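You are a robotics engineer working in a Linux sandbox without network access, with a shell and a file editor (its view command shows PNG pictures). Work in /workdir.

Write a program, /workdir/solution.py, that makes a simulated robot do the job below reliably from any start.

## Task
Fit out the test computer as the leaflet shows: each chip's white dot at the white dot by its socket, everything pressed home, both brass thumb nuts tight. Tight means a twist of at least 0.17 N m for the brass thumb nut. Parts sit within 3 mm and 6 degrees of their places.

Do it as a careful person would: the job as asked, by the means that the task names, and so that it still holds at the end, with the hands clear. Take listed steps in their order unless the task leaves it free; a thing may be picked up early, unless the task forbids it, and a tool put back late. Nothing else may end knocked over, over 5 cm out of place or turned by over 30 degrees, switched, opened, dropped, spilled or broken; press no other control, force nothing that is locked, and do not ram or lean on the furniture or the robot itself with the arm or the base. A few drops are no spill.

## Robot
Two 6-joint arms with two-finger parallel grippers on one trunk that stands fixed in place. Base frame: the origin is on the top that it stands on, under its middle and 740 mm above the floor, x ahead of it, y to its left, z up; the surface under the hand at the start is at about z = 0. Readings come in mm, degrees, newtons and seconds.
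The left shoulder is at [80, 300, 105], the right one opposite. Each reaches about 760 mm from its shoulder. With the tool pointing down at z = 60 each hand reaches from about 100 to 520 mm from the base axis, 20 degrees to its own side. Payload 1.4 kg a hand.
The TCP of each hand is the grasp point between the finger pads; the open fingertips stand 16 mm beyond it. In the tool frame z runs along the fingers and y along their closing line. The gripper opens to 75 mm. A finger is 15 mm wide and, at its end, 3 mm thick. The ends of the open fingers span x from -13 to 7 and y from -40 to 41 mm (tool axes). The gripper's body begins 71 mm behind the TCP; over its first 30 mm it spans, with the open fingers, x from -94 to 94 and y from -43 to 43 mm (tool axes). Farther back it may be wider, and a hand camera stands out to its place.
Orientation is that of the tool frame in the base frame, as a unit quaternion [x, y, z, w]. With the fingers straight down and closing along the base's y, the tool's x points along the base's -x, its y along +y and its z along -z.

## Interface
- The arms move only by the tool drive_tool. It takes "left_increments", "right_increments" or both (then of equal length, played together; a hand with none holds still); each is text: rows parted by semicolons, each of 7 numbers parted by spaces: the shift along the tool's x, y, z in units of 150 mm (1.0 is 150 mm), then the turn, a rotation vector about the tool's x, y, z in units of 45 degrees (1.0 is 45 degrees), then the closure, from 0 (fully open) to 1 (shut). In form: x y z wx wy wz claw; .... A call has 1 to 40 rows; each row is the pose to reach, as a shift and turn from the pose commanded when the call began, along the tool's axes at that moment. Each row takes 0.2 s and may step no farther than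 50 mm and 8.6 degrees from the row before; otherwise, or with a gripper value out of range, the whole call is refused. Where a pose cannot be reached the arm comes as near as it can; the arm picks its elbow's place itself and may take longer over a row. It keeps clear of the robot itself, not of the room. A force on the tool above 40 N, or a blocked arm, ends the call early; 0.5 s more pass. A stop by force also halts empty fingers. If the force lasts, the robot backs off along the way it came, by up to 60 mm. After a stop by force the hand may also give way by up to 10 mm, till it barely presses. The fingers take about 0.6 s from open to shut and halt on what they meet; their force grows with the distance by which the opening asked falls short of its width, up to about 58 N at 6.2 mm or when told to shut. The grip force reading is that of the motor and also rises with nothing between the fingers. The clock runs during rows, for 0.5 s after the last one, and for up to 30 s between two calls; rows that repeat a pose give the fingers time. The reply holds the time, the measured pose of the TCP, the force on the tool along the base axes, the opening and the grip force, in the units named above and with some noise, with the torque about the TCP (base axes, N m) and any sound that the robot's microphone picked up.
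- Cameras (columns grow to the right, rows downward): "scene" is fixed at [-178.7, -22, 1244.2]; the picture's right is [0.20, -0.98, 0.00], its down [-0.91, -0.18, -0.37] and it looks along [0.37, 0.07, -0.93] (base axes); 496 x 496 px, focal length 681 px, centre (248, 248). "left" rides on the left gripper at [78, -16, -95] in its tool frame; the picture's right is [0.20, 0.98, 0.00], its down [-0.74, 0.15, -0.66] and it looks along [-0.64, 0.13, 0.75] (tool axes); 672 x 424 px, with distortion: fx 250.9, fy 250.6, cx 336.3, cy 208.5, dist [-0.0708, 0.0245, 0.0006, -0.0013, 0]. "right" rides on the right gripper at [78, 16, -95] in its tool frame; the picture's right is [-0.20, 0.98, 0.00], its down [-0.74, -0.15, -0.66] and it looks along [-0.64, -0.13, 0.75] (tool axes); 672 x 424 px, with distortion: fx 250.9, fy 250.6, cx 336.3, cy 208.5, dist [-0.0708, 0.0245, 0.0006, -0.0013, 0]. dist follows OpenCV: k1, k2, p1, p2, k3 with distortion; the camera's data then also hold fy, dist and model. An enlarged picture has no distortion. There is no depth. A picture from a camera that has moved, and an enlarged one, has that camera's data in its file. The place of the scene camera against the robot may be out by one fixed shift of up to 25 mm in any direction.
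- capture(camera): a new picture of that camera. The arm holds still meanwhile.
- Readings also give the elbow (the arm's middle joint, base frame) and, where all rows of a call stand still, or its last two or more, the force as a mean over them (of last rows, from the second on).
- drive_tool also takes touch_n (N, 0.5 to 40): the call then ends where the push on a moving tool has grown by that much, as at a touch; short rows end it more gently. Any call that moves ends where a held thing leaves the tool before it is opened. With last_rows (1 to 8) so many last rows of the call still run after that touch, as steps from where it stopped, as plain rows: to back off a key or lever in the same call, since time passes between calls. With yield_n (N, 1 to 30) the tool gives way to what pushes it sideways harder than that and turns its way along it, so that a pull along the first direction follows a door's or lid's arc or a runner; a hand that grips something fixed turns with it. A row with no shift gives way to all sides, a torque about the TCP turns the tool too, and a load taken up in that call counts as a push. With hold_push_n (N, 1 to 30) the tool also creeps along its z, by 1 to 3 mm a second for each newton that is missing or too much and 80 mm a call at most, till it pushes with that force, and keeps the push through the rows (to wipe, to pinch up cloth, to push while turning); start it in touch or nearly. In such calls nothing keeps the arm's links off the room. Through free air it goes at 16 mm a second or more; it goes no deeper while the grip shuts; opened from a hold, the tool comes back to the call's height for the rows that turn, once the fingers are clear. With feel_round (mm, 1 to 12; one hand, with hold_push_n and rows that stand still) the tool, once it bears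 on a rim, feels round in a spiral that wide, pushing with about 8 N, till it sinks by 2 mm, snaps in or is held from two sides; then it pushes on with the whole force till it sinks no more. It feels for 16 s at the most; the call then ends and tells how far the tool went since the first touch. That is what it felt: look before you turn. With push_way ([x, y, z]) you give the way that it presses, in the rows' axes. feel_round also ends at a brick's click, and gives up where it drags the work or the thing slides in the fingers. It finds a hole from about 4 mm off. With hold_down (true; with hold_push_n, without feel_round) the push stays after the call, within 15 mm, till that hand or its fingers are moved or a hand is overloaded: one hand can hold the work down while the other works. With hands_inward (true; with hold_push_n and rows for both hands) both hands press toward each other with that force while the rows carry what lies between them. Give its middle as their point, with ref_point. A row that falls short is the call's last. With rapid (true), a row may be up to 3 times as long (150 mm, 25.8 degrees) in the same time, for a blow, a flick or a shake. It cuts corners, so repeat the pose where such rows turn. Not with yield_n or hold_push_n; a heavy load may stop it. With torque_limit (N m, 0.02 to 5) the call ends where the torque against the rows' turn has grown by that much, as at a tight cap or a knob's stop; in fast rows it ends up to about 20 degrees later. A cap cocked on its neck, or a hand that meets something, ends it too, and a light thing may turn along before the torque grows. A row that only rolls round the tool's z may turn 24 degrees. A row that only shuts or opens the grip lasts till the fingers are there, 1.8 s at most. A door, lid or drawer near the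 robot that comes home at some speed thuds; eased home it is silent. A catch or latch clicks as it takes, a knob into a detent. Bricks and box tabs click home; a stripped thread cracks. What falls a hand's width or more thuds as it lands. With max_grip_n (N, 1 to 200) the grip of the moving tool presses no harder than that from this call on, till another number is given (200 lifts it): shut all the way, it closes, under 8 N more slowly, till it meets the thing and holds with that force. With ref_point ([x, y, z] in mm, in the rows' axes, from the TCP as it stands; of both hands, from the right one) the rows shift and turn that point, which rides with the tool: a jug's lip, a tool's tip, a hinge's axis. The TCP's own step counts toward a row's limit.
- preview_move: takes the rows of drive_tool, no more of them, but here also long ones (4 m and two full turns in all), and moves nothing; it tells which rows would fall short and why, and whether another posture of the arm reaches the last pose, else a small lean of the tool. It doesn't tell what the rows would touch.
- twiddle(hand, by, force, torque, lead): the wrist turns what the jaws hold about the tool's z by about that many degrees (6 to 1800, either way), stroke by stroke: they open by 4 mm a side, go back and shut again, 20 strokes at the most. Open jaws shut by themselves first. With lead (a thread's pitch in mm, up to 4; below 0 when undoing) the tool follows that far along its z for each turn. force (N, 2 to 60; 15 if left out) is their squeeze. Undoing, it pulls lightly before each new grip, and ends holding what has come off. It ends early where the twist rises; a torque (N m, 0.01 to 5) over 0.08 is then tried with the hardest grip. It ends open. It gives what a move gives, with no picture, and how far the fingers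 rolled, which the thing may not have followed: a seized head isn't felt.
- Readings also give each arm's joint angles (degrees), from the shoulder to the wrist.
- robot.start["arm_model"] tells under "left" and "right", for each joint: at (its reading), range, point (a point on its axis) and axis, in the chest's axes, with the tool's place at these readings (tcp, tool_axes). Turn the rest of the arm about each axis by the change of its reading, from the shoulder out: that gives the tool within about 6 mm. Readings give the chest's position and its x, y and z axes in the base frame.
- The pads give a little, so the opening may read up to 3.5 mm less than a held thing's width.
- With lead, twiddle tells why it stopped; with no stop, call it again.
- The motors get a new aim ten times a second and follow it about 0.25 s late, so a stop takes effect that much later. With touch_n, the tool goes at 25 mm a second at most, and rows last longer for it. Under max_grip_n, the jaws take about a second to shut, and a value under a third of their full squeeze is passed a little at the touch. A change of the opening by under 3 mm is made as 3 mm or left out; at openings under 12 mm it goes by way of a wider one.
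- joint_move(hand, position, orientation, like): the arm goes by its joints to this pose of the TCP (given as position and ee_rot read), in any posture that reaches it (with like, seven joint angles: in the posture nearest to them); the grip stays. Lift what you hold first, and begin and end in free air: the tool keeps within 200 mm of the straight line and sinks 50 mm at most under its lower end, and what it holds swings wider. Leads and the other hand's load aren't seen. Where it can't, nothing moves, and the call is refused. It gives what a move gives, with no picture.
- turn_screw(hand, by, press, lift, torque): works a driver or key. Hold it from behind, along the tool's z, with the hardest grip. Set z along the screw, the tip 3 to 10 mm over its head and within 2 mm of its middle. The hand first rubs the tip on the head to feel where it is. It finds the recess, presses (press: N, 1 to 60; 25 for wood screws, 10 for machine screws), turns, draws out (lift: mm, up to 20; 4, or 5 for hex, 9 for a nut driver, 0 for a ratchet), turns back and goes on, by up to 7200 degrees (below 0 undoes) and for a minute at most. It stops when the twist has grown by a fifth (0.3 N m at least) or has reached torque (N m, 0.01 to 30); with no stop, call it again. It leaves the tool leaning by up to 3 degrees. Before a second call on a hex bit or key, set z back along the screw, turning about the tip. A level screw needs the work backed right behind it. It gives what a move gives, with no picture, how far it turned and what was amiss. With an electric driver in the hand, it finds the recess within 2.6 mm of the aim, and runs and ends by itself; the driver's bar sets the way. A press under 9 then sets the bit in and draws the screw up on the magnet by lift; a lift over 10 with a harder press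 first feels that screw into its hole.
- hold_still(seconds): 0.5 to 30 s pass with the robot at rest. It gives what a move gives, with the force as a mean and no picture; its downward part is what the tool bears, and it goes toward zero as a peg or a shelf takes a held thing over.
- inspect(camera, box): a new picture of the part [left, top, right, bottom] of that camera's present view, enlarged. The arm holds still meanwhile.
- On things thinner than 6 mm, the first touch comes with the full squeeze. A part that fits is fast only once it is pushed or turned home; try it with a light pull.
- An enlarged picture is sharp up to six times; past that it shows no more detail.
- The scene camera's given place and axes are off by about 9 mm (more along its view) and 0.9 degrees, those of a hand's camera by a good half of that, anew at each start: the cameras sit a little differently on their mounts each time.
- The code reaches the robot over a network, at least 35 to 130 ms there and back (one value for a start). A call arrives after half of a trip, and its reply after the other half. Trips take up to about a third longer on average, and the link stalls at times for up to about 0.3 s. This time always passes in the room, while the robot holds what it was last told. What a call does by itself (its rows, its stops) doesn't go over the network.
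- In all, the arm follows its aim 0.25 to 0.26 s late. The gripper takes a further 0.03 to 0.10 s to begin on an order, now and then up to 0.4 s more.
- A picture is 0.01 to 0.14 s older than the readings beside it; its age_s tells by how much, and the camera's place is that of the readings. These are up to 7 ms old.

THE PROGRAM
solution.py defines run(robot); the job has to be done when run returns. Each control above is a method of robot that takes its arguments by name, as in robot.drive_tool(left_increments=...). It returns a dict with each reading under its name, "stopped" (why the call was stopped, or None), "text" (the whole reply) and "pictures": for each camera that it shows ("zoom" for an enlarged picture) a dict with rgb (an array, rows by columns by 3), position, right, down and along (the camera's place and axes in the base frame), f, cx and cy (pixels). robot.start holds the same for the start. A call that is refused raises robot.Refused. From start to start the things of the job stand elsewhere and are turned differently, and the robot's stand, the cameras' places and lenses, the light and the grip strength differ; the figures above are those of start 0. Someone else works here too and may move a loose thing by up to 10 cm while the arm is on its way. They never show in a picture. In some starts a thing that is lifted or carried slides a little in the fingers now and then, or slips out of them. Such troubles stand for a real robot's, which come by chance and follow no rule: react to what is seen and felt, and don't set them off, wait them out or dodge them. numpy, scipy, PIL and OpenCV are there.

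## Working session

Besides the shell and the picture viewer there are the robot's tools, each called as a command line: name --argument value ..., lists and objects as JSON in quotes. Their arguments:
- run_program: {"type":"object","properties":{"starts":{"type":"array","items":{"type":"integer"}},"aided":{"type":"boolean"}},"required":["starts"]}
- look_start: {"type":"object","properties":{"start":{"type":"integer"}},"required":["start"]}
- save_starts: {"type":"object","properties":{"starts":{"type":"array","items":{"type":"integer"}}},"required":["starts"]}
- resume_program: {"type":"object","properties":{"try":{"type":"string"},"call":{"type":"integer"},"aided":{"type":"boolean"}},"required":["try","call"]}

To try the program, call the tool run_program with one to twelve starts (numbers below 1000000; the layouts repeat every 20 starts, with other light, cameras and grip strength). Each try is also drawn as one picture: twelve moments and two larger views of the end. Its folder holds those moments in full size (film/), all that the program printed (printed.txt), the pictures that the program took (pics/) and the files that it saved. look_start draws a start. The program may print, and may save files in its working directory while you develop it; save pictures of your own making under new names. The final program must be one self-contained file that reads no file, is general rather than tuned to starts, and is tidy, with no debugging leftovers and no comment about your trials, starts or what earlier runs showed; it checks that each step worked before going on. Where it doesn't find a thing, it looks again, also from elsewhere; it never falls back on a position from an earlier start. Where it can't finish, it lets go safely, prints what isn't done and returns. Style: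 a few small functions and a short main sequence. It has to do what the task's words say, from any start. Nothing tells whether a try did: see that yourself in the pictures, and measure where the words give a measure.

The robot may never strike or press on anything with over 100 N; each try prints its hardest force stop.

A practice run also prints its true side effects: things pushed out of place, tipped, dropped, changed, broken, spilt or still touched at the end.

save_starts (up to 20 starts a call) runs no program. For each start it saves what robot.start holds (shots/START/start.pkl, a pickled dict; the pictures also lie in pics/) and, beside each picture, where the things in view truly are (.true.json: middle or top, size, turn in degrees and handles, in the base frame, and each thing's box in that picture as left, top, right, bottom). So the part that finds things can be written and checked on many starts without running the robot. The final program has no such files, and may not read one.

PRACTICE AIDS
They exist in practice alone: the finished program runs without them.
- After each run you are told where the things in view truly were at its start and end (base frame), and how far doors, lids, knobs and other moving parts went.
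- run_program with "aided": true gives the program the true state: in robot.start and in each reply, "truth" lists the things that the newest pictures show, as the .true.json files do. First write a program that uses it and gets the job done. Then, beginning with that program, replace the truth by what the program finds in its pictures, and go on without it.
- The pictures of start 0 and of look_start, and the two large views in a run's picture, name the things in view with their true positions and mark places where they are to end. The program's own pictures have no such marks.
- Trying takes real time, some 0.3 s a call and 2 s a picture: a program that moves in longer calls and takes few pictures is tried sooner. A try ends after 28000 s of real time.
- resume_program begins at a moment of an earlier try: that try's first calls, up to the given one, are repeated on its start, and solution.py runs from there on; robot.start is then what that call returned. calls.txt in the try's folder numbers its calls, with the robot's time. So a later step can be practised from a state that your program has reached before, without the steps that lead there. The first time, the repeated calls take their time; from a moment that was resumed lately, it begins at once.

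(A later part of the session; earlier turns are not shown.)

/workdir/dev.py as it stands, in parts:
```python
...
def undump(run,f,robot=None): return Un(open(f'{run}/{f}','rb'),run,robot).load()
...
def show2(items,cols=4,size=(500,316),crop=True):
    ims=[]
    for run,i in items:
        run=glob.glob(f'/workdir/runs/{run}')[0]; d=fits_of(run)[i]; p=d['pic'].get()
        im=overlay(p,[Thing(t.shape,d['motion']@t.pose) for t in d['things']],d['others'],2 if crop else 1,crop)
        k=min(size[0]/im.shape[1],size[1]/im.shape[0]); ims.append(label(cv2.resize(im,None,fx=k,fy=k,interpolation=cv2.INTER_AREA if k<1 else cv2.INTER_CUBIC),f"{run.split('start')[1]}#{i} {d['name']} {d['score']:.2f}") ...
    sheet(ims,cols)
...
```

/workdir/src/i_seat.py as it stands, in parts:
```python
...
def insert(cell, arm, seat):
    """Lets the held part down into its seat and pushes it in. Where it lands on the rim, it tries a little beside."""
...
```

```bash
cd /workdir && cat src/c_vision.py; cat dev.py res.sh lg.py
```

```text
# ---------------------------------------------------------------- seeing

DARK = 20.0


class Picture:
    """A picture without distortion, with the pose of its camera (x right, y down, z along the view)."""

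    def __init__(self, data, tint=1.0):
        self.rgb, self.f = data["rgb"], data["f"]
        self.centre = np.array([data["cx"], data["cy"]]) - 0.5
        self.size = np.array(self.rgb.shape[1::-1])
        self.pose = pose(data["position"])
        self.pose[:3, :3] = Rotation.from_matrix(np.array([data["right"], data["down"], data["along"]]).T).as_matrix()
        self.given = self.pose
        self.log = np.log(cv2.GaussianBlur((self.rgb / tint).astype(np.float32), (0, 0), 0.8) + DARK)

    def pixels(self, points):
        local = carry(inv(self.pose), points)
        return self.f * local[..., :2] / np.maximum(local[..., 2:], 1) + self.centre

    def rays(self, pixels):
        return np.c_[(pixels - self.centre) / self.f, np.ones(len(pixels))] @ self.pose[:3, :3].T

    def holds(self, pixels, margin=3):
        return np.all((pixels > margin) & (pixels < self.size - margin), axis=-1)

    def sample(self, pixels):
        return cv2.remap(self.log, pixels.astype(np.float32), None, cv2.INTER_LINEAR, borderMode=cv2.BORDER_REPLICATE)

    def frame(self, points):
        """A box of the picture's own proportions round these points, which shows up to 4.5 pixels a millimetre."""
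        pixels = np.clip(self.pixels(points), 0, self.size)
        least = max(self.f / norm(np.mean(points, 0) - self.pose[:3, 3]) / 4.5, 1 / 6)
        span = self.size * min(max(*(np.ptp(pixels, axis=0) + 16) / self.size, least), 1)
        corner = np.clip((pixels.min(0) + pixels.max(0) - span) / 2, 0, self.size - span)
        return [int(value) for value in (*corner, *(corner + span))]


def cast(picture, pixels, things):
    """Depth, expected colour and shine, and number of the thing that shows at each pixel (-1 for the table)."""
    rays, eye = picture.rays(pixels), picture.pose[:3, 3]
    depth, paint, seen = np.full(len(rays), 1e4), np.tile(np.array(TABLE, float), (len(rays), 1)), np.full(len(rays), -1)
    for number, thing in enumerate(things):
        shape, local, origin = thing.shape, rays @ thing.pose[:3, :3], carry(inv(thing.pose), eye)
        middles, radii = shape.bounds.mean(1) - origin, norm(np.ptp(shape.bounds, axis=1), axis=1) / 2
        near = (middles @ local.T) ** 2 >= np.outer((middles ** 2).sum(1) - radii ** 2, (local ** 2).sum(1))
        for index in np.flatnonzero(near.any(1)):
            rows, planes = np.flatnonzero(near[index]), shape.planes[index]
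            slope = local[rows] @ planes[:, :3].T + 1e-12
            reach = -(planes[:, :3] @ origin + planes[:, 3]) / slope
            enter = np.where(slope < 0, reach, -np.inf)
            first, face = enter.max(1), enter.argmax(1)
            hit = (first > 0) & (first < np.where(slope > 0, reach, np.inf).min(1)) & (first < depth[rows])
            depth[rows[hit]], seen[rows[hit]], paint[rows[hit]] = first[hit], number, shape.paints[index]
            paint[rows[hit], :3] *= 0.55 + 0.45 * np.clip(planes[face[hit], :3] @ thing.pose[2, :3], 0, 1)[:, None]
    return depth, paint, seen


@dataclass
class Edges:
    """Edge points that ought to show: place, direction, the log colours on their two sides, whether they shine,
    and their worth, which is greater where few others run the same way."""
    points: np.ndarray
    tangents: np.ndarray
    before: np.ndarray
    after: np.ndarray
    shiny: np.ndarray
    source: np.ndarray
    worth: np.ndarray


def across(picture, points, tangents):
    pixels = picture.pixels(points)
    along = picture.pixels(points + 0.1 * tangents) - pixels
    return pixels, along[:, ::-1] * [1, -1] / (norm(along, axis=1, keepdims=True) + 1e-9)


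def visible_edges(picture, things, others, most=500):
    points, tangents, source = [], [], []
    for number, thing in enumerate(things):
        shape, eye = thing.shape, carry(inv(thing.pose), picture.pose[:3, 3])
        placed = carry(thing.pose, shape.points)
        rows = np.flatnonzero(((shape.faces @ np.r_[eye, 1]).max(1) > 0) & picture.holds(picture.pixels(placed), 6))
        points.append(placed[rows])
        tangents.append(shape.tangents[rows] @ thing.pose[:3, :3].T)
        source.append(np.c_[np.full(len(rows), number), rows])
    keep = slice(None, None, sum(map(len, points)) // (3 * most) + 1)
    points, tangents, source = (np.concatenate(part)[keep] for part in (points, tangents, source))
    pixels, normals = across(picture, points, tangents)
    depth, paint, _ = cast(picture, np.concatenate([pixels + k * normals for k in (-2.5, -0.3, 0.3, 2.5)]), things + others)
    depth, colour, shiny = depth.reshape(4, -1), np.log(paint[:, :3] + DARK).reshape(4, -1, 3), paint[:, 3].reshape(4, -1).any(0)
    own = carry(inv(picture.pose), points)[:, 2]
    clean = (norm(colour[0] - colour[1], axis=1) < 0.25) & (norm(colour[2] - colour[3], axis=1) < 0.25)
    stands_out = norm(colour[2] - colour[1], axis=1) > np.where(shiny, 0.1, 0.4)
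    shown = (depth[1:3].min(0) > own * (1 - 2 / picture.f) - 0.3) & clean & stands_out
    worth = ((normals[shown] @ normals[shown].T) ** 8).sum(1) ** -0.5
    return Edges(points[shown], tangents[shown], colour[1, shown], colour[2, shown], shiny[shown], source[shown],
                 worth * len(worth) / max(worth.sum(), 1e-9))


def hue(log_colour):
    return log_colour - log_colour.mean(-1, keepdims=True)


def edge_evidence(picture, edges, points, tangents, reach):
    """For each edge point: how well each step across it, out to reach pixels, looks like that edge."""
    pixels, normals = across(picture, points, tangents)
    strip = picture.sample(pixels[:, None] + normals[:, None] * np.arange(-reach - 3, reach + 4)[:, None])
    step = (edges.after - edges.before).astype(np.float32)
    step = hue(step) + (step - hue(step)) / (1 + (norm(hue(step), axis=1, keepdims=True) / 0.6) ** 4)
    size, plain, hues = norm(step, axis=1, keepdims=True), np.exp(strip), hue(strip)
    slope, jump = (np.where(edges.shiny[:, None], norm(change, axis=2), np.einsum("nsc,nc->ns", change, step / size))
                   for change in (plain[:, 3:-1] - plain[:, 1:-3], strip[:, 5:-1] - strip[:, 1:-5]))
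    wrong = (((hues[:, :-6] - hue(edges.before)[:, None]) ** 2).sum(2) + ((hues[:, 6:] - hue(edges.after)[:, None]) ** 2).sum(2))
    left, middle, right = slope[:, :-2], slope[:, 1:-1], slope[:, 2:]
    peak = (middle > left) & (middle >= right) & (middle > 0)
    offset = np.arange(-reach, reach + 1) + (left - right) / np.minimum(2 * (left - 2 * middle + right), -1e-6)
    strength = np.clip(jump / np.clip(0.5 * size, 0.25, 0.5), 0, 1) ** 2 * np.exp(-wrong / 0.3) * peak
    return pixels, normals, np.where(peak, offset, 0), strength


def best_shift(picture, edges, reach):
    """The shift in the picture, within reach pixels, at which the most edges are met."""
    _, normals, _, strength = edge_evidence(picture, edges, edges.points, edges.tangents, int(1.5 * reach) + 2)
    strength = cv2.dilate(strength.astype(np.float32), np.ones((1, 3 + 2 * (reach // 12)), np.uint8))
    steps = np.linspace(-reach, reach, min(2 * reach + 1, 25))
    shifts = np.array(list(itertools.product(steps, steps)))
    columns = np.rint(normals @ shifts.T).astype(int) + strength.shape[1] // 2
    votes = edges.worth @ np.take_along_axis(strength, columns, 1) * (1 - 0.1 * norm(shifts, axis=1) / reach)
    return shifts[votes.argmax()]


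@dataclass
class Fit:
    """A motion, the share of the edges that are then met, their number, and the motion's inverse covariance."""
    motion: np.ndarray
    score: float = 0.0
    count: int = 0
    weight: np.ndarray = None


def refine(picture, things, others, doubt, frame, step):
    """One descent of fit, from this step on."""
    prior, reach = np.diag(1 / doubt ** 2), 40
    for stage, span in enumerate((40, 12, 16, 10, 7, 5, 4, 3, 3, 2, 2)):
        if stage and span > reach:
            continue
        motion = frame @ pose(step[:3], step[3:]) @ inv(frame)
        if stage in (0, 1, 7):
            edges, base = visible_edges(picture, [Thing(t.shape, motion @ t.pose) for t in things], others), inv(motion)
            if len(edges.points) < 12:
                return Fit(np.eye(4))
        points, tangents = carry(motion @ base, edges.points), edges.tangents @ (motion @ base)[:3, :3].T
        normals, local = across(picture, points, tangents)[1], carry(inv(picture.pose), points)
        pull = np.c_[normals, -(normals * local[:, :2]).sum(1) / local[:, 2]] * picture.f / local[:, 2:]
        pull = pull @ picture.pose[:3, :3].T @ frame[:3, :3]
        slopes = np.c_[pull, np.radians(np.cross(carry(inv(frame), points) - step[:3], pull))]
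        if stage == 0:
            reach = int(np.clip(2.5 * np.percentile(norm(slopes * doubt, axis=1), 80), 4, 40))
        if stage < 2:
            span = min(span, reach)
            offset, strength = normals @ best_shift(picture, edges, span), np.ones(len(points))
        else:
            _, _, offset, strength = edge_evidence(picture, edges, points, tangents, span)
            choice = (strength * np.exp(-0.5 * (offset / (0.7 * span)) ** 2)).argmax(1)[:, None]
            offset, strength = (np.take_along_axis(a, choice, 1)[:, 0] for a in (offset, strength))
        change = np.zeros(6)
        for _ in range(4):
            miss = offset - slopes @ change
            trust = edges.worth * strength / (1 + (miss / (0.3 * span)) ** 2) ** (1 if span > 3 else 2) * min(1, 60 / len(miss)) / (0.25 * span) ** 2
            weight = slopes.T @ (slopes * trust[:, None])
            change = np.linalg.solve(weight + prior, slopes.T @ (offset * trust) - prior @ step)
        step = step + change
    score = np.mean(edges.worth * (strength > 0.2) * (abs(miss) < 1.4)) - 0.002 * step @ prior @ step
    return Fit(frame @ pose(step[:3], step[3:]) @ inv(frame), score, len(miss), weight)


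def fit(picture, things, others, doubt, frame=None, tries=1, enough=0.75):
    """The motion that lays things, as one body, over the picture; others may hide them or show behind them.

    doubt holds how far they may be off, in mm and degrees along the axes of frame (the first one's pose).
    """
    frame, doubt, best = things[0].pose if frame is None else frame, np.array(doubt, float), Fit(np.eye(4))
    for kick in np.random.default_rng(0).normal(size=(tries, 6)) * (np.arange(tries) > 0)[:, None]:
        best = max(best, refine(picture, things, others, doubt, frame, kick * doubt), key=lambda found: found.score)
        if best.score > enough:
            break
    return best


def likeness(log_colours, paint, spread=0.25):
    """From 0 to 1: how well these colours can be that paint, in light or shade."""
    difference = log_colours - np.log(np.array(paint[:3], np.float32) + DARK)
    return np.exp(-0.5 * ((hue(difference) ** 2).sum(-1) / spread ** 2 + (difference.mean(-1) / (0.7 + paint[3])) ** 2))


def right_colour(picture, part, others):
    """Whether the top of a part's body shows, and looks more like its own paint than like that of a similar part."""
    low, high = part.shape.bounds[0]
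    spots = low + (high - low) * np.random.default_rng(0).uniform((0.1, 0.1, 0.7), (0.9, 0.9, 1), (150, 3))
    pixels = picture.pixels(carry(part.pose, spots))
    shown = (cast(picture, pixels, [part] + others)[2] == 0) & picture.holds(pixels)
    if shown.mean() < 0.6:
        return False
    similar = [part.kind] + [kind for family in (CHIPS, CARDS) if part.kind in family for kind in family]
    paints = np.log(np.array([kind.shape.paints[0, :3] for kind in similar]) + DARK)
    misses = norm(hue(np.median(picture.sample(pixels[None, shown])[0], axis=0) - paints), axis=1)
    return misses[0] < misses.min() + 0.04


def spot(picture, shape, around, span, step, turn=90):
    """Likely places of a shape, best first, within span and turn of a pose: where a patch of the size
    and colour of its first solid stands out from what lies on its four sides."""
    (low, high), grid = shape.bounds[0], np.arange(-span, span, step)
    size = np.rint((high - low)[:2] / step / 2).astype(int) * 2 + 1
    rim = max(size.min() // 8 * 2 + 1, 3)
    lattice = np.stack([*np.meshgrid(grid, grid), np.full((len(grid),) * 2, min(high[2] + 5, shape.bounds[..., 2].max()))], -1)
    pixels = picture.pixels(carry(around, lattice))
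    colours = picture.sample(pixels)
    like = likeness(colours, shape.paints[0])
    like = np.where(picture.holds(pixels, 1), like / (like + 3 * likeness(colours, TABLE, 0.07) + 0.3), 0.3).astype(np.float32)
    yaws, scores = np.arange(-turn, turn, np.clip(240 / size.max(), 4, 20)), []
    for yaw in yaws:
        swivel = cv2.getRotationMatrix2D((span / step,) * 2, yaw, 1)
        turned, sides = cv2.warpAffine(like, swivel, like.shape), []
        for axis, patch in ((1, (rim, size[1])), (0, (size[0], rim))):
            beside, reach = cv2.blur(turned, patch), (size[1 - axis] + rim) // 2 + 1
            sides += [np.roll(beside, k, axis) for k in (-reach, reach)]
        score = cv2.blur(turned, size) - 0.3 * np.max(sides, 0) - 0.7 * np.mean(sides, 0)
        scores.append(cv2.warpAffine(score, swivel, like.shape, flags=cv2.WARP_INVERSE_MAP | cv2.INTER_LINEAR))
    best = np.max(scores, 0)
    while best.max() > 0:
        peak = np.unravel_index(best.argmax(), best.shape)
        yaw = yaws[np.argmax([score[peak] for score in scores])]
        yield best[peak], around @ flat(*lattice[peak][:2], 0, yaw) @ flat(*-(low + high)[:2] / 2)
        best[norm(lattice - lattice[peak], axis=2) < 0.7 * step * np.sqrt(size.prod())] = 0
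"""development harness: wraps the robot, logs every fit"""
import core, io, traceback
from core import *
G=core.__dict__
def shape_names():
    return _shape_names()
@functools.cache
def _shape_names():
    N={}
    for k,v in G.items():
        if isinstance(v,(Shape,G.get('Kind',Shape))): N[id(v)]=(k,)
        if hasattr(v,'shape') and isinstance(v.shape,Shape): N[id(v.shape)]=(k,'shape')
        if k in('FINGERS','CARDS','COVER'):
            for kk,vv in (enumerate(v.values()) if k=='COVER' else v.items() if isinstance(v,dict) else enumerate(v)):
                N[id(vv)]=(k,'[]',kk)
                if hasattr(vv,'shape'): N[id(vv.shape)]=(k,'[]s',kk)
    return N
class Pk(pickle.Pickler):
    def __init__(s,f): super().__init__(f); s.N=shape_names()
    def persistent_id(s,o):
        if isinstance(o,Robot): return ('robot',)
        if type(o).__name__=='Picture' and not getattr(o,'_raw',0): return ('pic',getattr(o,'call',0),getattr(o,'cam','left'),o.pose,o.given,getattr(o,'tint',1.0))
        return s.N.get(id(o))
class Un(pickle.Unpickler):
    def __init__(s,f,run,robot=None): super().__init__(f); s.run=run; s.robot=robot; s.cache={}
    def persistent_load(s,p):
        if p[0]=='robot': return s.robot
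        if p[0]=='pic': return LazyPic(s.run,*p[1:]) if s.robot is None else LazyPic(s.run,*p[1:]).get()
        v=G[p[0]]
        if p[0]=='COVER': v=list(v.values())
        return v if len(p)==1 else v.shape if p[1]=='shape' else v[p[2]] if p[1]=='[]' else v[p[2]].shape
@functools.cache
def pic_index(run): return [(f[:-5]+'.png',json.load(open(f))) for f in sorted(glob.glob(f'{run}/pics/*_*.json')) if 'true' not in f]
def pic_file(run,cam,given,call):
    if not call:
        f=f'{run}/pics/000_{cam}.png'
        return f if os.path.exists(f) else sorted(glob.glob(f"/workdir/runs/*_start{run.split('_start')[1]}/pics/000_{cam}.png"))[0]
    L=[(f,d) for f,d in pic_index(run) if f.endswith(cam+'.png') and abs(np.array(d['position'])-given[:3,3]).max()<.01 and abs(np.array(d['along'])-given[:3,2]).max()<2e-4]
    if isinstance(call,tuple): L=[(f,d) for f,d in L if (d['f'],d['cx'],d['cy'],d.get('age_s'))==call[1:]]
    if not L:
        for other in sorted(glob.glob(f"/workdir/runs/*_start{run.split('_start')[1]}"))[::-1]:
            if os.path.basename(other)<os.path.basename(run): return pic_file(other,cam,given,call)
    return L[0][0]
class LazyPic:
    def __init__(s,*a): s.a=a; s.call=a[1]
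    def get(s):
        run,call,cam,P,given,tint=s.a; f=pic_file(run,cam,given,call)
        d=json.load(open(f[:-4]+'.json')); d['rgb']=cv2.imread(f)[...,::-1].copy(); p=Picture(d,tint); p.pose,p.given=P,given; p.call,p.cam,p.tint=call,cam,tint; return p
def dump(o,f):
    with open(f,'wb') as h: Pk(h).dump(o)
def undump(run,f,robot=None): return Un(open(f'{run}/{f}','rb'),run,robot).load()
class Robot:
    def __init__(s,r): s.r=r; s.start=r.start; s.Refused=r.Refused; s.n=0; s.p=0; s.t=0; s.real=0; s.truth=r.start.get('truth')
    def __getattr__(s,name):
        def call(**kw):
            t=time.time(); s.n+=1; s.p+=1+(name=='inspect'); o=getattr(s.r,name)(**kw); s.real+=time.time()-t; s.t=o.get('t',s.t); s.last=o
            for c,p in o.get('pictures',{}).items(): p['call'],p['cam']=(s.n,p['f'],p['cx'],p['cy'],p.get('age_s')),c
            if o.get('truth'): s.truth=o['truth']
            if o.get('stopped') or 'out of reach' in o.get('text','') or (name in ('twiddle',) or 'feel_round' in kw) or 'ound' in o.get('text',''):
                log('  REPLY',name,{k:v for k,v in kw.items() if 'incr' not in k},'|',o.get('stopped'),'|',' / '.join(l for l in o['text'].split('\n') if not any(l.strip().startswith(w) for w in SKIP))[:420])
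            return o
        return call
SKIP=('t:','left_','right_','chest','stopped')
ROBOT=[None]; FITS=[]
def log(*a): R=ROBOT[0]; out('%4d %6.0f'%(R.n,R.t) if R else '',*a)
G['log']=log
_init=Picture.__init__
def init(s,data,tint=1.0):
    _init(s,data,tint); s.call=data.get('call',0); s.cam=data.get('cam','scene' if data['rgb'].shape[1]==496 else 'left'); s.tint=tint
Picture.__init__=init
_fit=fit
def name_of(t): return getattr(getattr(t,'kind',None),'name',None) or (shape_names().get(id(t.shape)) or ('?',))[0]
def fit(picture,things,others,doubt,frame=None,tries=1,enough=0.75):
    t=time.time(); f=_fit(picture,things,others,doubt,frame,tries,enough)
    if ROBOT[0] and not (sys._getframe(1).f_code.co_name=='find_stock' and f.score<0.5):
        cp=lambda L:[Thing(x.shape,x.pose.copy()) for x in L]
        FITS.append(dict(pic=picture,things=cp(things),others=cp(others),doubt=doubt,frame=frame,tries=tries,enough=enough,motion=f.motion,score=f.score,count=f.count,name=name_of(things[0]),by=sys._getframe(1).f_code.co_name))
        log('   fit#%d'%(len(FITS)-1),FITS[-1]['by'],FITS[-1]['name'],'%.2f n=%d'%(f.score,f.count),gap(things[0].pose,f.motion@things[0].pose).round(1),'%.1fs'%(time.time()-t))
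        FITS[-1]['pic']=light(picture)
    return f
def light(p):
    q=Picture.__new__(Picture); q.__dict__={k:v for k,v in p.__dict__.items() if k not in('log','rgb')}; return q
G['fit']=fit
CELL=[None]; _cinit=Cell.__init__
def cinit(s,*a): _cinit(s,*a); CELL[0]=s
Cell.__init__=cinit
_route=route
def route(arm,goal,relief,load=None):
    try: return _route(arm,goal,relief,load)
    except Trouble: log('NO ROUTE',arm.side,arm.joints+arm.offsets,goal); raise
G['route']=route
DRIVES=[]; _drive=Arm.drive
def drive(s,path,**kw):
    ok=_drive(s,path,**kw); DRIVES.append(dict(n=ROBOT[0].n,side=s.side,told=s.inverse(s.told),joints=s.joints,force=s.force,torque=np.array(s.reply[s.side+'_wrist_torque']),kw=kw,ok=ok,offsets=s.offsets.copy())); held_truth(s); return ok
Arm.drive=drive
LASTH=[None]
def held_truth(a):
    p=a.held
    if not p or not ROBOT[0].truth: LASTH[0]=None; return
    P=a.forward(a.joints+a.offsets); c=carry(P@p.in_hand,(p.kind.shape.bounds[:,0].min(0)+p.kind.shape.bounds[:,1].max(0))/2)
    T=[t for t in ROBOT[0].truth if p.kind.name.split()[0].lower() in t['name'] and norm(t['centre']-c)<40 and 'holder' not in t['name'] and 'rack' not in t['name']]
    if T:
        t=min(T,key=lambda t:norm(t['centre']-c)); log('      held',(t['centre']-c).round(0),'tilt',t['tilt'],'est %.0f'%np.degrees(np.arccos((P@p.in_hand)[2,2])),'w',a.width,'F',a.force)
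def truth(name):
    return [(t['centre'],t['foot_top_z'],t['yaw'],t['tilt']) for t in (ROBOT[0].truth or []) if name in t['name']]
G['truth']=truth
def checkpoint(): dump(CELL[0],'cell_%d.pkl'%ROBOT[0].n); log('CHECKPOINT')
def resume(robot,run,n):
    run='/workdir/runs/'+run; robot.n=n; cell=CELL[0]=undump(run,'cell_%d.pkl'%n,robot)
    cell.misses=[]; cell.searched=getattr(cell,'searched',set()); cell.bound_for=None; cell.setbacks=0; cell.chance=np.random.default_rng(0)
    for a in cell.arms: a.read(robot.start); a.drift=getattr(a,'drift',np.eye(4))
    return cell
def side_view(cell,arm,name):
    other=cell.arms[arm is cell.arms[0]]; part=arm.held
    T=flat(270,-110 if arm.side=='right' else 110,135)@pose(turn=(0,170,0)); cell.travel(arm,arm.inverse(T)); part.pose=arm.tool@part.in_hand
    target=carry(part.pose,(0,0,part.kind.height/3)); J,st=viewpoints(other,target,(260,),Relief(cell.things(part)+[Thing(ROOM,cell.board.pose)])); C=other.forward(J)@other.mount
    k=np.argmax(abs((C[:,:3,3]-target)@part.pose[:3,1])/norm(C[:,:3,3]-target,axis=1)-norm(C[:,:3,3]-target,axis=1)/1000)
    home=other.inverse(other.told); other.drive(other.sweep([J[k]-other.offsets])); p=other.look(corners_of(part,20)); dump((light(p),part,arm.fingers(arm.tool)),name+'.pkl'); other.drive(other.sweep([home]))
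def harness(robot,body):
    R=ROBOT[0]=Robot(robot); t=time.time(); c=time.process_time()
    try: body(R)
    except Exception: s=traceback.format_exc(); log(s); print(s[-700:])
    finally:
        dump(FITS,'fits.pkl'); dump(DRIVES,'drives.pkl'); dump(CELL[0],'cell.pkl'); print('calls',R.n,'robot s %.0f real %.0f (in calls %.0f) cpu %.0f'%(R.t,time.time()-t,R.real,time.process_time()-c))
def show(run,idx,cols=3,size=(560,354),crop=False,f='/workdir/v/a.png',refit=False):
    F=undump(run,'fits.pkl'); ims=[]
    for i in idx:
        d=F[i]; p=d['pic'].get(); m,s=d['motion'],d['score']
        if refit: r=_fit(p,d['things'],d['others'],d['doubt'],d['frame'],d['tries'],d['enough']); m,s=r.motion,r.score
        ims.append(label(overlay(p,[Thing(t.shape,m@t.pose) for t in d['things']],d['others'],2 if size[0]>680 or crop else 1,crop),f"#{i} c{p.call[0] if p.call else 0} {d['name']} {s:.2f}"))
    sheet(ims,cols,f,size)
def true_pose(t):
    c=np.array(t['centre']); return flat(c[0],c[1],t['foot_top_z'][0],t['yaw'])
KINDS={'processor chip':PROCESSOR,'video chip':VIDEO,'test rom chip':ROM,'clock chip':CLOCK,'heat sink':SINK,'blade fuse':FUSE,'memory module':MEMORY,'red plug-in card':CARDS[0],'yellow plug-in card':CARDS[1],'blue plug-in card':CARDS[2],'card clamp bar':BAR,'brass thumb nut':NUT}
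def setup6(robot,arms=('left',)):
    cell=Cell(robot); cell.board.pose=find_board(cell.scene,[],(300,100),450,(10,10,.3,.1,.1,4))[1]
    for arm in cell.arms:
        if arm.side in arms:
            cell.calibrate(arm)
            if len(arms)>1: park(cell,arm)
    C=cell.board.pose@inv(flat(315,30,0,-90))@flat(0,2)
    return parts6(cell)
def parts6(cell):
    C=cell.board.pose@inv(flat(315,30,0,-90))@flat(0,2)
    tray,rack=cell.holders=[Thing(TRAY,C@flat(248,262,0,-93)@flat(6.5,23.7)),Thing(RACK,C@flat(240,-208,0,-89)@flat(2.5,0))]
    L=[(PROCESSOR,flat(203,226,11.5,-93)),(VIDEO,flat(295,262,11.5,87)),(ROM,flat(251,290,11.5,-93)),(ROM,flat(207,300,11.5,87)),(CLOCK,flat(248,222,11.5,-93)),(SINK,flat(459,330,0,49)),(BAR,flat(451,63,0,92)),(NUT,flat(456,-52)),(NUT,flat(434,-195))]
    L+=[(LYING_FUSE,flat(x,y,0,a+90)@flat(-8.3,0)) for x,y,a in ((151,112,65),(147,27,143))]
    cell.parts=[Part(k,C@T,tray if i<5 else None) for i,(k,T) in enumerate(L)]
    cell.parts+=[Part(MEMORY,rack.pose@pose((0,-95+28*k,7.5),(2,0,0)),rack) for k in range(4)]+[Part(CARDS[c],rack.pose@pose((0,25+34*k,7.5),(1.5,0,0)),rack) for k,c in enumerate((0,2,1))]
    return cell
def park(cell,arm): cell.travel(arm,np.array([0,-20,85,70,90,0.]))
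def show2(items,cols=4,size=(500,316),crop=True):
    ims=[]
    for run,i in items:
        run=glob.glob(f'/workdir/runs/{run}')[0]; d=fits_of(run)[i]; p=d['pic'].get()
        im=overlay(p,[Thing(t.shape,d['motion']@t.pose) for t in d['things']],d['others'],2 if crop else 1,crop)
        k=min(size[0]/im.shape[1],size[1]/im.shape[0]); ims.append(label(cv2.resize(im,None,fx=k,fy=k,interpolation=cv2.INTER_AREA if k<1 else cv2.INTER_CUBIC),f"{run.split('start')[1]}#{i} {d['name']} {d['score']:.2f}"))
    sheet(ims,cols)
@functools.cache
def fits_of(run): return undump(run,'fits.pkl')
#!/bin/bash
# res.sh RUN CALL [LAST_STEP]
sed "s/^RESUME=None/RESUME=('$1',$2)/; s/\[done:\]/[done:${3:-}]/" old/sol_full.py > solution.py
import sys,re,glob
run=glob.glob('/workdir/runs/'+sys.argv[1])[0]; a,b=int(sys.argv[2]),int(sys.argv[3]); skip=sys.argv[4].split(',') if len(sys.argv)>4 else []
for l in open(run+'/log.txt'):
    w=l.split()
    if w and w[0].isdigit() and a<=int(w[0])<=b and not any(s in l for s in skip):
        l=re.sub(r'(\d\.\d\d)\d+',r'\1',re.sub(r'\s+',' ',' '.join([w[0]]+w[2:]))).replace('[ ','[').replace('. ',' ').replace('.]',']'); print(l[:200])
```

```bash
cd /workdir && cat old/sol_full.py; cat summ.py; for s in 21 24 27; do echo == $s; python summ.py "060_start$s" | grep -v "#[0-7] .* s-\?0.[0-9]([0-9.]*)$" | cut -c1-420; done
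```

```text
import sys; sys.path.insert(0,'/workdir')
from dev import *
RESUME=None
def body(robot):
    if RESUME: cell=resume(robot,*RESUME)
    else: cell=Cell(robot); set_up(cell); checkpoint()
    done=sum(p.holder is cell.board for p in cell.parts)
    try:
        for k,(kind,place) in list(enumerate(SEATS))[done:]:
            log('STEP',k,kind.name); do_step(cell,kind,place); checkpoint(); done=k+1
    except Trouble as e: print('stopped',e); log('STOPPED',e)
    finally: print('steps done',done)
    stand_back(cell)
def run(robot): harness(robot,body)
import sys,glob,re
def num(l): return re.sub(r'(\d\.\d\d)\d+',r'\1',re.sub(r'\s+',' ',l)).replace('[ ','[')
for pat in sys.argv[1:]:
  for run in sorted(glob.glob('/workdir/runs/'+pat)):
    print('==',run.split('/')[-1]); cur=''
    for l in open(run+'/log.txt'):
        w=l.split()
        if len(w)<3: continue
        if w[2]=='STEP':
            if cur: print(cur)
            cur=f'{w[0]} #{w[3]} {w[4][:5]}'
        elif not cur: continue
        elif w[2]=='MOVE': cur+=' %s%s t%.0f'%('L' if ' left ' in l else 'R','' if 'True' in l else '(DRAG)' if 'DRAG' in l else '(relay)',float(l.split('tilt')[1].split()[0]))
        elif w[2]=='miss': cur+='.'
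        elif w[2]=='pushed': cur+=' p%s=%.1f'%(w[3],float(w[4]))
        elif w[2]=='seen': cur+=' s%.1f(%.2f)'%(float(w[6]),float(w[5]))
        elif w[2]=='SLID': cur+=' SLID'
        elif w[2]=='SHOWN': v=re.findall(r'-?\d+\.?\d*',l.split('[')[1]); cur+=' H(%.1f,%.1f,%.1f)'%tuple(float(v[i]) for i in (0,2,4))+('?' if min(float(w[3]),float(w[4]))<.5 else '')
        elif w[2]=='stood': cur+=' stood%.0f'%float(w[3])
        elif w[2]=='stroke': cur+=' stroke%s..%s'%(w[3],w[4])
        elif w[2]=='tighten': cur+=' T%.2f'%float(w[6])
        elif w[2]=='TROUBLE': cur+=' !!@%s %s'%(w[0],' '.join(w[3:]))
        elif w[2]=='REPLY': cur+=' <%s@%s>'%(l.split('|')[1].strip()[:30],w[0])
        elif w[2]=='NO': cur+=' NOROUTE@'+w[0]
        elif w[2]=='LOOKOUT': cur+=' look'
    print(cur)
== 21
== 060_start21
408 #7 heat L(relay) t-30 L t-0 !!@428 Lost('the heat sink is not where it was') look look look look look look look look look look look look look look look look look look look look !!@488 Trouble('no heat sink is in sight') look look look look look look look look look look look look look look look look look look look look !!@541 Trouble('no heat sink is in sight') look look look look look look look look look look loo
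== 24
== 060_start24
92 #0 proce L t-30 SLID.. s4.1(0.79) <stopped in row 19 (left hand):@119> s4.2(0.85) s4.4(0.85) !!@130 Trouble('the processor is not home') L t27 !!@142 Lost('the processor is not where it was') look look look look look look look look look look look look look look look look look look look look !!@204 Trouble('no processor is in sight') look look look look look look look look look look look look look look look look lo
== 27
== 060_start27
262 #5 fuse R t-30 !!@274 Trouble('a place is out of reach') NOROUTE@275 !!@275 Trouble('there is no clear way') NOROUTE@276 !!@276 Trouble('there is no clear way') NOROUTE@277 !!@277 Trouble('there is no clear way') NOROUTE@278 !!@278 Trouble('there is no clear way') NOROUTE@279 !!@279 Trouble('there is no clear way') NOROUTE@280 !!@280 Trouble('there is no clear way') NOROUTE@280
```

```bash
cd /workdir && python lg.py 060_start21 405 432; echo; python lg.py 060_start24 92 145; echo;  python lg.py 060_start27 262 277
```

```text
405 fit#274 sight BOARD 0.74 n=393 [0.1 0.6 -0.4 -0 0.1 0.1] 0.2s
405 fit#275 see_held fuse 0.87 n=74 [-1.2 -0.4 -0.4 0.1 -0.1 0.1] 0.0s
405 fit#276 see_held fuse 0.96 n=73 [-1.5 -0.5 0.2 0.4 -0.1 0.2] 0.0s
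405 pushed 20 -0.92 [0.5 -0.05 -0.95 0.21 -0.71 -0.32] [0.7 0.4 2.1]
408 fit#277 sight BOARD 0.74 n=423 [-0.2 0.3 0.7 -0.1 -0.1 -0 ] 0.4s
408 fit#278 see_seated fuse 0.88 n=78 [0 -0.3 0.5 -0.2 -1 -0.2] 0.1s
408 seen at seat 0.88 0.55 [0.04 -0.26 0.51 -0.23 -1.02 -0.19]
408 CHECKPOINT
408 STEP 7 heat sink
408 MOVE heat sink left False grip 7.38 [442.07 670.14 0.03 0.66 -0.1 -20.31] [-332.83 -23.25] tilt -29.99 [-0 -1.94 20.36]
411 fit#279 sight heat sink 0.89 n=492 [-0.1 3.1 2.3 0.6 -0.2 -0.3] 0.1s
413 fit#280 sight heat sink 0.88 n=480 [0.9 -1.7 0.2 0.2 0.4 0.2] 0.4s
418 fit#281 sight heat sink 0.86 n=76 [0.2 -0.6 0.1 -1.6 0.3 0.2] 0.4s
419 gripped [1.14 0 1.4 -0 -1.58 -0 ] 53.1
420 held [10 -7 -3] tilt 1 est 2 w 53.1 F [-0.5 0.1 -1.2]
421 held [12 -6 -3] tilt 1 est 0 w 53.1 F [-0.1 0.4 0.7]
422 held [12 -5 -3] tilt 1 est 0 w 53.1 F [0 0 0.7]
423 held [12 -5 -3] tilt 1 est 0 w 53.1 F [-0.4 -1.9 7 ]
425 MOVE heat sink left True grip 0.83 [109.24 646.89 0 0 0 0 ] [160.11 -297.35] tilt -1.40e-14 [1 0 19]
428 fit#282 sight heat sink 0.22 n=231 [6.5 -5.2 -0.5 -0 -0.4 0.7] 1.8s
428 TROUBLE Lost('the heat sink is not where it was')
431 LOOKOUT left [-40 0 90 83 110 -100]
432 fit#283 search BOARD 0.83 n=101 [-1.7 2.9 -3.3 0.5 0.1 -0.2] 0.2s

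92 fit#104 fit_loose LYING_FUSE 0.84 n=138 [-0 -0.7 1.8 -0 -0.1 0.1] 1.2s
92 fit#105 fit_loose LYING_FUSE 0.36 n=175 [-2.7 -2.2 -2.8 -0.1 0.1 -0.4] 0.6s
92 score fuse [np.float64(0.84), np.float64(0.36)] [148.76 245.35 1.76 0.12 -0.09 38.81]
92 CONFIRMED fuse True [148.37 245.24 -0.24 0.12 -0.09 38.81]
92 CHECKPOINT
92 STEP 0 processor
92 MOVE processor left True grip 3.96 [235.89 252.95 11.51 0.02 -0 -101.02] [40.78 -138.3 ] tilt -29.99 [-1.94 0 21.16]
95 fit#106 sight TRAY 0.82 n=304 [-2.7 2.6 -2 0.2 0.3 0.2] 2.3s
95 fit#107 see_part processor 0.87 n=105 [0.2 -0.2 -0 0.2 -0 -0 ] 0.1s
97 fit#108 sight TRAY 0.92 n=299 [-0.3 -0.5 0.3 -0.3 0.5 -0.5] 0.4s
97 fit#109 see_part processor 0.81 n=102 [-0.2 -0.6 -0 0.1 -0 0.1] 0.1s
100 fit#110 sight TRAY 0.92 n=289 [-0 0.3 -0.1 -0.2 0.1 -0.1] 0.4s
100 fit#111 see_part processor 0.70 n=102 [-0 -0.3 -0 0.1 -0 0 ] 0.7s
101 gripped [0.28 0 -0.36 -0 0.36 -0 ] 14.9
102 held [4 1 0] tilt 0 est 1 w 14.9 F [-1.5 -0.5 -0.6]
103 fit#112 stays TRAY 0.79 n=386 [-0.3 -0.5 0.1 0.3 -0.1 0.3] 0.5s
104 held [2 4 1] tilt 1 est 0 w 14.9 F [0.1 0.8 1.5]
105 fit#113 sight BOARD 0.71 n=536 [0.2 -1.3 -1.6 0.1 0 -0 ] 0.5s
105 fit#114 see_held processor 0.52 n=112 [1.2 0.1 -0.1 -0.1 -0.2 -0.4] 0.1s
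105 fit#115 see_held processor 0.66 n=103 [1.2 1.3 0.2 1.1 -0.3 0 ] 0.8s
105 SLID 0.51 0.66
105 miss [-1.82 -2.05 -12.98 -0.73 0.6 -0.04] in hand [0 0 0 -0 0 0]
106 held [0 3 1] tilt 1 est 0 w 14.9 F [-0.2 2.1 1.4]
107 held [1 2 0] tilt 1 est 0 w 14.9 F [0.6 0.8 0.9]
108 fit#116 sight BOARD 0.74 n=546 [-0.6 0.3 0.5 -0 -0 -0 ] 0.7s
108 fit#117 see_held processor 0.56 n=112 [0 0 -0.1 -0 0.1 0.1] 0.7s
108 fit#118 see_held processor 0.63 n=116 [0.8 -0.1 -0.2 -0.1 0.1 1.9] 2.7s
108 miss [-0.29 0.06 0.36 -0.09 -0.2 0.05] in hand [0.01 0.03 -0.1 -0 0.13 0.07]
109 held [1 2 1] tilt 1 est 0 w 14.9 F [-0.4 1.4 5.8]
110 held [4 0 4] tilt 2 est 1 w 14.9 F [-1.1 1.8 19.2]
111 held [2 3 1] tilt 2 est 0 w 14.9 F [-1.2 2.8 4 ]
114 fit#119 sight BOARD 0.65 n=627 [0.2 0.2 0.2 -0 0.1 -0 ] 0.2s
114 fit#120 see_seated processor 0.79 n=118 [-0.1 -0.3 3.5 -1.3 -0 1.4] 0.1s
114 seen at seat 0.79 4.05 [-0.13 -0.28 3.5 -1.26 -0.04 1.42]
119 REPLY drive_tool {} | stopped in row 19 (left hand): the force on the tool passed its limit at 40 N (the readings are from after the stop); the commanded pose is now the measured one | left joints
122 fit#121 sight BOARD 0.66 n=655 [0 0.2 -0.2 -0 0 0 ] 0.5s
122 fit#122 see_seated processor 0.85 n=102 [-0.2 -0.1 3.1 -2.4 0.4 1.4] 0.2s
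122 seen at seat 0.85 4.17 [-0.16 -0.13 3.1 -2.44 0.42 1.41]
130 fit#123 sight BOARD 0.69 n=612 [0 -0.1 -0.2 -0 -0 -0.1] 0.4s
130 fit#124 see_seated processor 0.85 n=107 [-0.5 -0.1 3.7 -1.5 -0.2 1 ] 0.2s
130 seen at seat 0.85 4.39 [-0.46 -0.15 3.72 -1.55 -0.2 1 ]
130 TROUBLE Trouble('the processor is not home')
132 MOVE processor left True grip 5.09 [276.21 114.5 19.92 -1.05 -1.37 -89.31] [0.46 0.15] tilt 26.99 [-2.81 0 20.33]
135 fit#125 sight processor 1.00 n=70 [-0 -2.7 -2.5 0 0.1 0.1] 0.4s
137 fit#126 sight processor 0.94 n=75 [-1.7 -1.8 -0.7 0.1 0.1 -0.6] 0.1s
141 fit#127 sight processor 1.00 n=72 [-0.1 0.3 0.1 0.1 0.1 0.1] 0.1s
142 gripped [-0.42 0 1.13 0 -0.35 -0 ] 19.7
142 TROUBLE Lost('the processor is not where it was')
145 LOOKOUT left [60 0 90 83 110 -100]

262 fit#183 sight BOARD 0.81 n=248 [-0.2 0.5 -0.7 0.3 -0.1 -0.4] 0.3s
262 fit#184 see_seated clock chip 0.99 n=111 [-0.1 0.1 -0.5 -0.5 -0.4 0.1] 0.1s
262 seen at seat 0.99 -0.32 [-0.06 0.08 -0.46 -0.52 -0.4 0.14]
262 CHECKPOINT
262 STEP 5 fuse
262 MOVE fuse right True grip 4.82 [100.96 85.28 -0.03 0.49 0.35 157.38] [138.72 -31.88] tilt -29.99 [-1.94 0 17.66]
266 fit#185 sight fuse 0.59 n=154 [-5.9 0.1 0.3 0.5 0.3 0.6] 0.2s
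268 fit#186 sight fuse 0.67 n=133 [0.7 0.2 -0.1 0.1 0.6 0.6] 0.7s
272 fit#187 sight fuse 0.65 n=134 [-0.1 -0.2 0.5 -0 0.4 0.5] 0.6s
273 gripped [-1.96 -0 -1.73 -0 0.13 -0 ] 17.8
274 held [4 1 -2] tilt 90 est 2 w 17.8 F [-0.8 0.4 -0.8]
274 TROUBLE Trouble('a place is out of reach')
275 held [4 1 -1] tilt 90 est 89 w 17.8 F [0 1.2 -1.3]
275 NO ROUTE right [-77.21 23.59 92.26 60.39 121.02 80.08] [-49.88 60.18 66.39 98.57 130.07 -32.64]
275 TROUBLE Trouble('there is no clear way')
276 held [4 1 -1] tilt 90 est 88 w 17.8 F [-0.9 -0.1 -0.4]
276 NO ROUTE right [-77.23 22.87 88.4 65.48 121.03 80.22] [-49.88 60.18 66.39 98.57 130.07 -32.64]
276 TROUBLE Trouble('there is no clear way')
277 held [4 1 -1] tilt 90 est 88 w 17.8 F [-2.1 -5.8 -1.6]
277 NO ROUTE right [-77.25 22.47 83.65 70.99 121.02 80.19] [-49.88 60.18 66.39 98.57 130.07 -32.64]
277 TROUBLE Trouble('there is no clear way')
```

```bash
cd /workdir && python -c "
from dev import *
show2([('060_start21',281),('060_start21',282),('060_start24',117),('060_start24',119),('060_start24',120),('060_start24',124)],3,(640,404),False)
"; python - <<'E'
import pickle,sys
sys.path.insert(0,'/workdir')
from dev import *
D=undump('/workdir/runs/060_start21','drives.pkl')
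for d in D:
    if 419<=d['n']<=428: print(d['n'],d['joints'].round(1),d['force'],d['ok'])
E
ls runs/060_start21 | head -30; grep -i "sink" runs/060_start21/printed.txt | head
```

```text
419 [-41.1  44.5  68.9  36.9 103.9  25.8] [0.3 0.7 1.4] True
420 [-41.1  44.4  65.5  41.6 103.9  25.8] [-0.5  0.1 -1.2] True
421 [-80.9   2.9 126.3  17.8  93.7   8.6] [-0.1  0.4  0.7] True
422 [-80.8   3.9 127.1  16.3  93.8   8.9] [0.  0.  0.7] True
423 [-80.5   4.2 127.8  14.8  94.4   9.1] [-0.4 -1.9  7. ] True
424 [-80.4   4.1 127.6  15.   94.6   9.2] [-0.4 -0.2  0.4] True
425 [-80.2   3.1 125.9  19.   94.8   9.3] [ 0.2  0.2 -0.7] True
426 [-80.3   2.9 125.7  19.4  94.4   9.2] [-0.1 -0.7  0.2] True
427 [-75.   19.1  93.   65.7  89.4 -73.5] [-1.1 -2.2 -0.9] True
calls.txt
cell.pkl
cell_130.pkl
cell_158.pkl
cell_194.pkl
cell_226.pkl
cell_261.pkl
cell_333.pkl
cell_408.pkl
cell_97.pkl
drives.pkl
film
film.png
fits.pkl
log.txt
pics
printed.txt
solution.py
stopped the heat sink can't be fitted (no heat sink is in sight)
```

View /workdir/v/a.png

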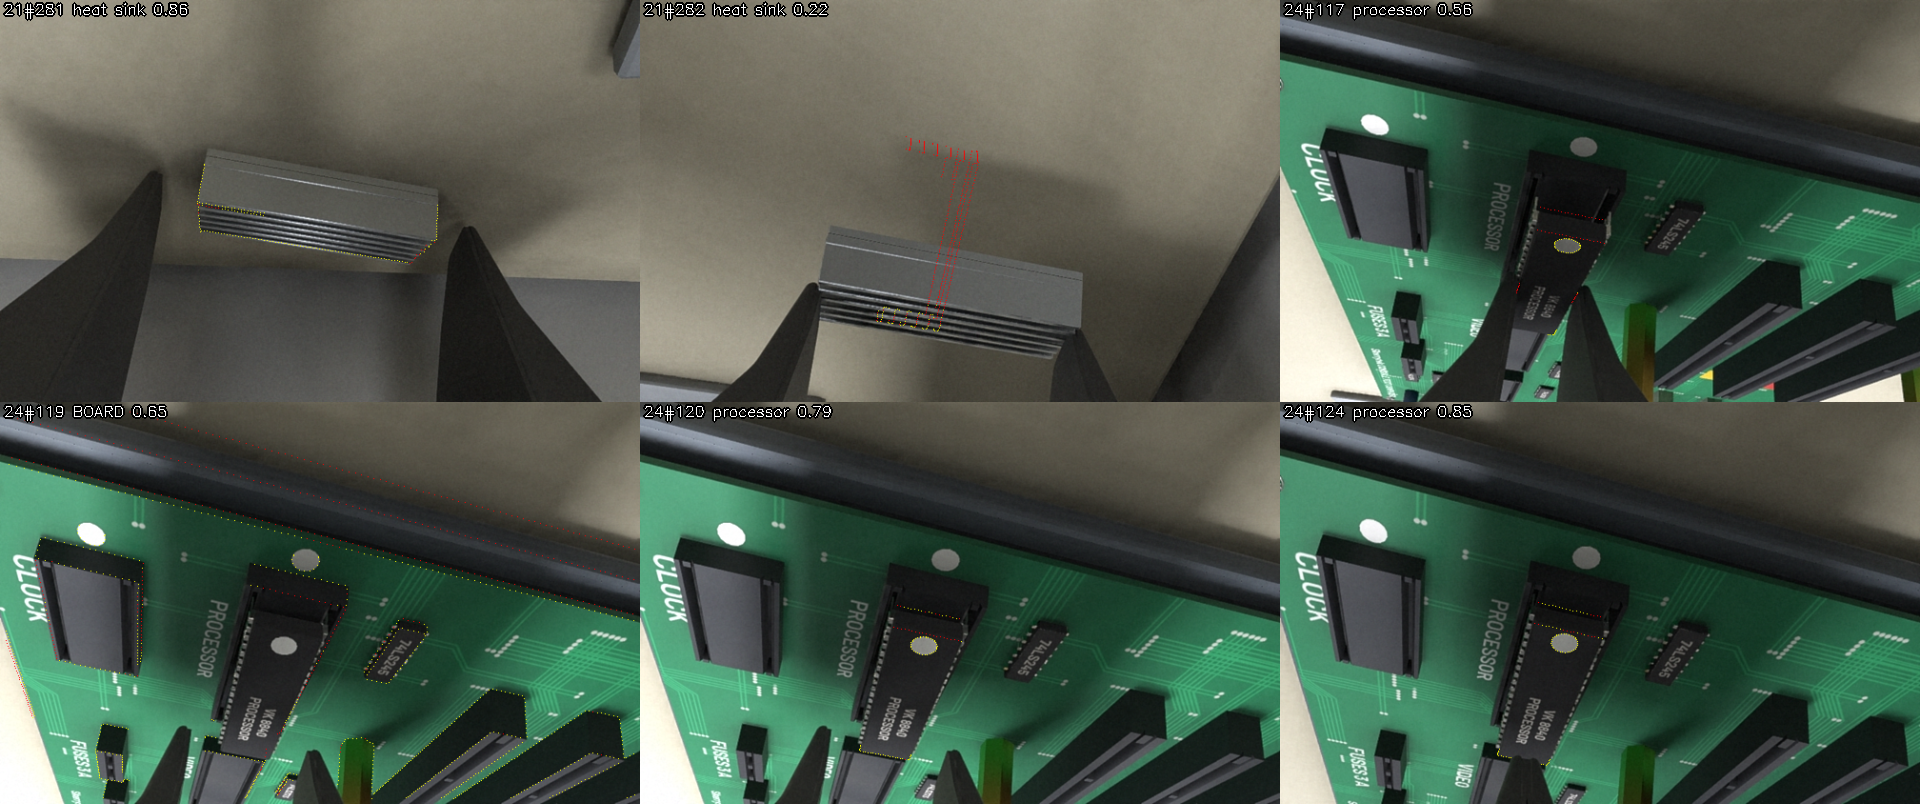

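```bash
cd /workdir && cat t57.py; python t57.py 2>&1 | grep -i mem | cut -c1-200 | head -70
```

```text
from dev import *
from dev import _fit
O=[]
for run in sorted(glob.glob('runs/060_*'))[:6]:
    F=undump(run,'fits.pkl')
    for d in F:
        if d['by']!='sight_fingers' or d['score']<.55: continue
        p=d['pic'].get(); tool=d['others'][0].pose; h=abs((inv(tool)@d['things'][0].pose)[1,3]); w=(h+.08)/.495; r=[]
        for k,c in ((.495,-.08),(.5,0),(.5,-.2)):
            th=[Thing(FINGERS[s],d['motion']@tool@flat(0,s*(k*w+c))) for s in(-1,1)]
            f=_fit(p,th,d['others'],(4,4,4,.4,.4,.4),p.pose,1); g=gap(np.eye(4),inv(d['motion']@tool)@f.motion@d['motion']@tool); r+=[f.score,*(carry(inv(d['motion']@tool)@f.motion@d['motion']@tool,(0,0,16))-(0,0,16))[[0,2]]]
        O.append([round(w/5)*5,*r])
O=np.array(O)
for w in np.unique(O[:,0]): print(w,(O[:,0]==w).sum(),O[O[:,0]==w,1:].mean(0))
# silhouette of the finger from the side
F=fits_of('/workdir/runs/059_start9')
for i in (37,40):
    d=F[i]; p=d['pic'].get(); T=[d['motion']@t.pose for t in d['things']]; eye=p.pose[:3,3]; T=min(T,key=lambda t:norm(t[:3,3]-eye)); s=np.sign((inv(T)@np.r_[eye,1])[1]); out_=[]
    for z in (12,5,-5,-15,-25,-35,-42,-48):
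        back=np.interp(-z,[-16,10.6,49.9],[-5.1,-28.4,-63.9]); y=s*np.interp(-z,[-16,10.6,49.9],[0,.8,3.3]); ys=s*np.interp(-z,[-16,10.6,49.9],[2.9,7.7,24]); row=[z]
        for x0,yy in ((back,y),(7,ys)):
            xs=x0+np.arange(-4,4,.05); v=np.exp(p.sample(p.pixels(carry(T,np.c_[xs,0*xs+yy,0*xs+z]))[None]))[0].sum(1); row.append(xs[abs(np.gradient(v)).argmax()]-x0)
        out_.append(row)
    print(np.array(out_).T)
# drop during the push
import re
for run in sorted(glob.glob('runs/060_start2[0356]')+glob.glob('runs/056_start[09]')+glob.glob('runs/056_start10')):
    D={d['n']:d for d in undump(run,'drives.pkl')}; cell=undump(run,'cell.pkl'); o=[]; step=''
    for l in open(run+'/log.txt'):
        w=l.split()
        if len(w)>3 and w[2]=='STEP': step=w[4][:3]
        if len(w)>4 and w[2]=='pushed' and w[3] in('20','22','26'):
            n=int(w[0])
            if n-3 in D and n-1 in D:
                a=cell.arms[D[n-1]['side']=='right']; z=[a.forward(D[k]['joints']+a.offsets)[2,3] for k in (n-3,n-1)]; o.append('%s %.1f/%.1f'%(step,float(w[4]),z[0]-z[1]))
    print(run[5:],' '.join(o[:17]))
056_start0 fus -0.7/5.8 fus -10.4/6.8 fus -0.5/5.4 mem 0.7/4.9 mem -0.1/4.8 mem -0.4/4.9 mem -0.7/4.8 red 4.0/7.5 red 3.9/7.7 red 11.7/0.4 red 3.1/7.3 red 10.4/0.6 red 10.9/-0.3 red 10.6/0.2 red 11.0/
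056_start10 fus -0.9/5.2 fus 4.9/-0.1 fus 4.4/-0.1 fus 4.5/-0.2 fus -2.2/5.4 fus -1.2/5.0 mem 0.7/4.8 mem -0.1/4.8 mem 1.0/5.1 mem 1.1/4.7 red 0.4/6.1 yel 1.5/5.9 blu 8.6/-0.1 blu 8.2/0.3 blu 8.2/-0.2
056_start9 fus -0.2/6.0 fus -0.3/5.2 mem 0.0/4.8 mem 0.0/5.0 mem -1.1/5.1 mem -0.8/4.7 red 0.3/7.3 red -0.6/6.3 red 5.8/0.2 red 6.4/0.2 red 5.8/-0.2 red 5.8/0.5 red 6.5/0.5 red 6.5/-0.5 red 6.0/0.4 re
060_start20 fus -0.2/6.1 fus 0.4/6.6 mem 3.5/5.0 mem 3.4/5.0 mem 3.7/4.5 mem 9.0/-0.0 mem 3.9/4.3 mem 3.4/4.6
060_start23 fus -1.2/5.2 fus 1.8/4.8 fus -0.2/5.5 mem 3.8/3.5 mem 5.0/3.1 mem 5.2/2.1 mem 9.2/-0.1 mem 3.4/4.2 mem 3.6/4.1 mem 3.4/4.1 mem 9.4/0.4 mem 3.9/3.5 mem 9.6/0.2 mem 9.3/0.1 mem 3.7/4.2 mem 4
060_start25 fus 0.1/5.1 fus -0.2/5.8 mem 3.4/5.0 mem 4.1/4.3 mem 4.0/4.6 mem 3.5/4.9 mem 4.1/4.1 mem 4.0/4.7 mem 9.3/0.7 mem 9.3/0.4 mem 3.9/4.3 mem 4.1/4.4 mem 3.9/4.4 mem 3.9/4.6 mem 9.5/0.4 mem 4.2
060_start26 fus -0.3/5.8 fus -0.4/5.5 mem 3.3/4.5 mem 3.0/4.9 mem 3.2/4.4 mem 3.0/4.9 mem 2.6/4.8 mem 8.7/0.7 mem 2.7/4.6 mem 2.7/4.8 mem 3.0/4.7 mem 3.0/4.6 mem 2.8/4.8 mem 8.5/0.5 mem 2.9/4.4 mem 3.
```

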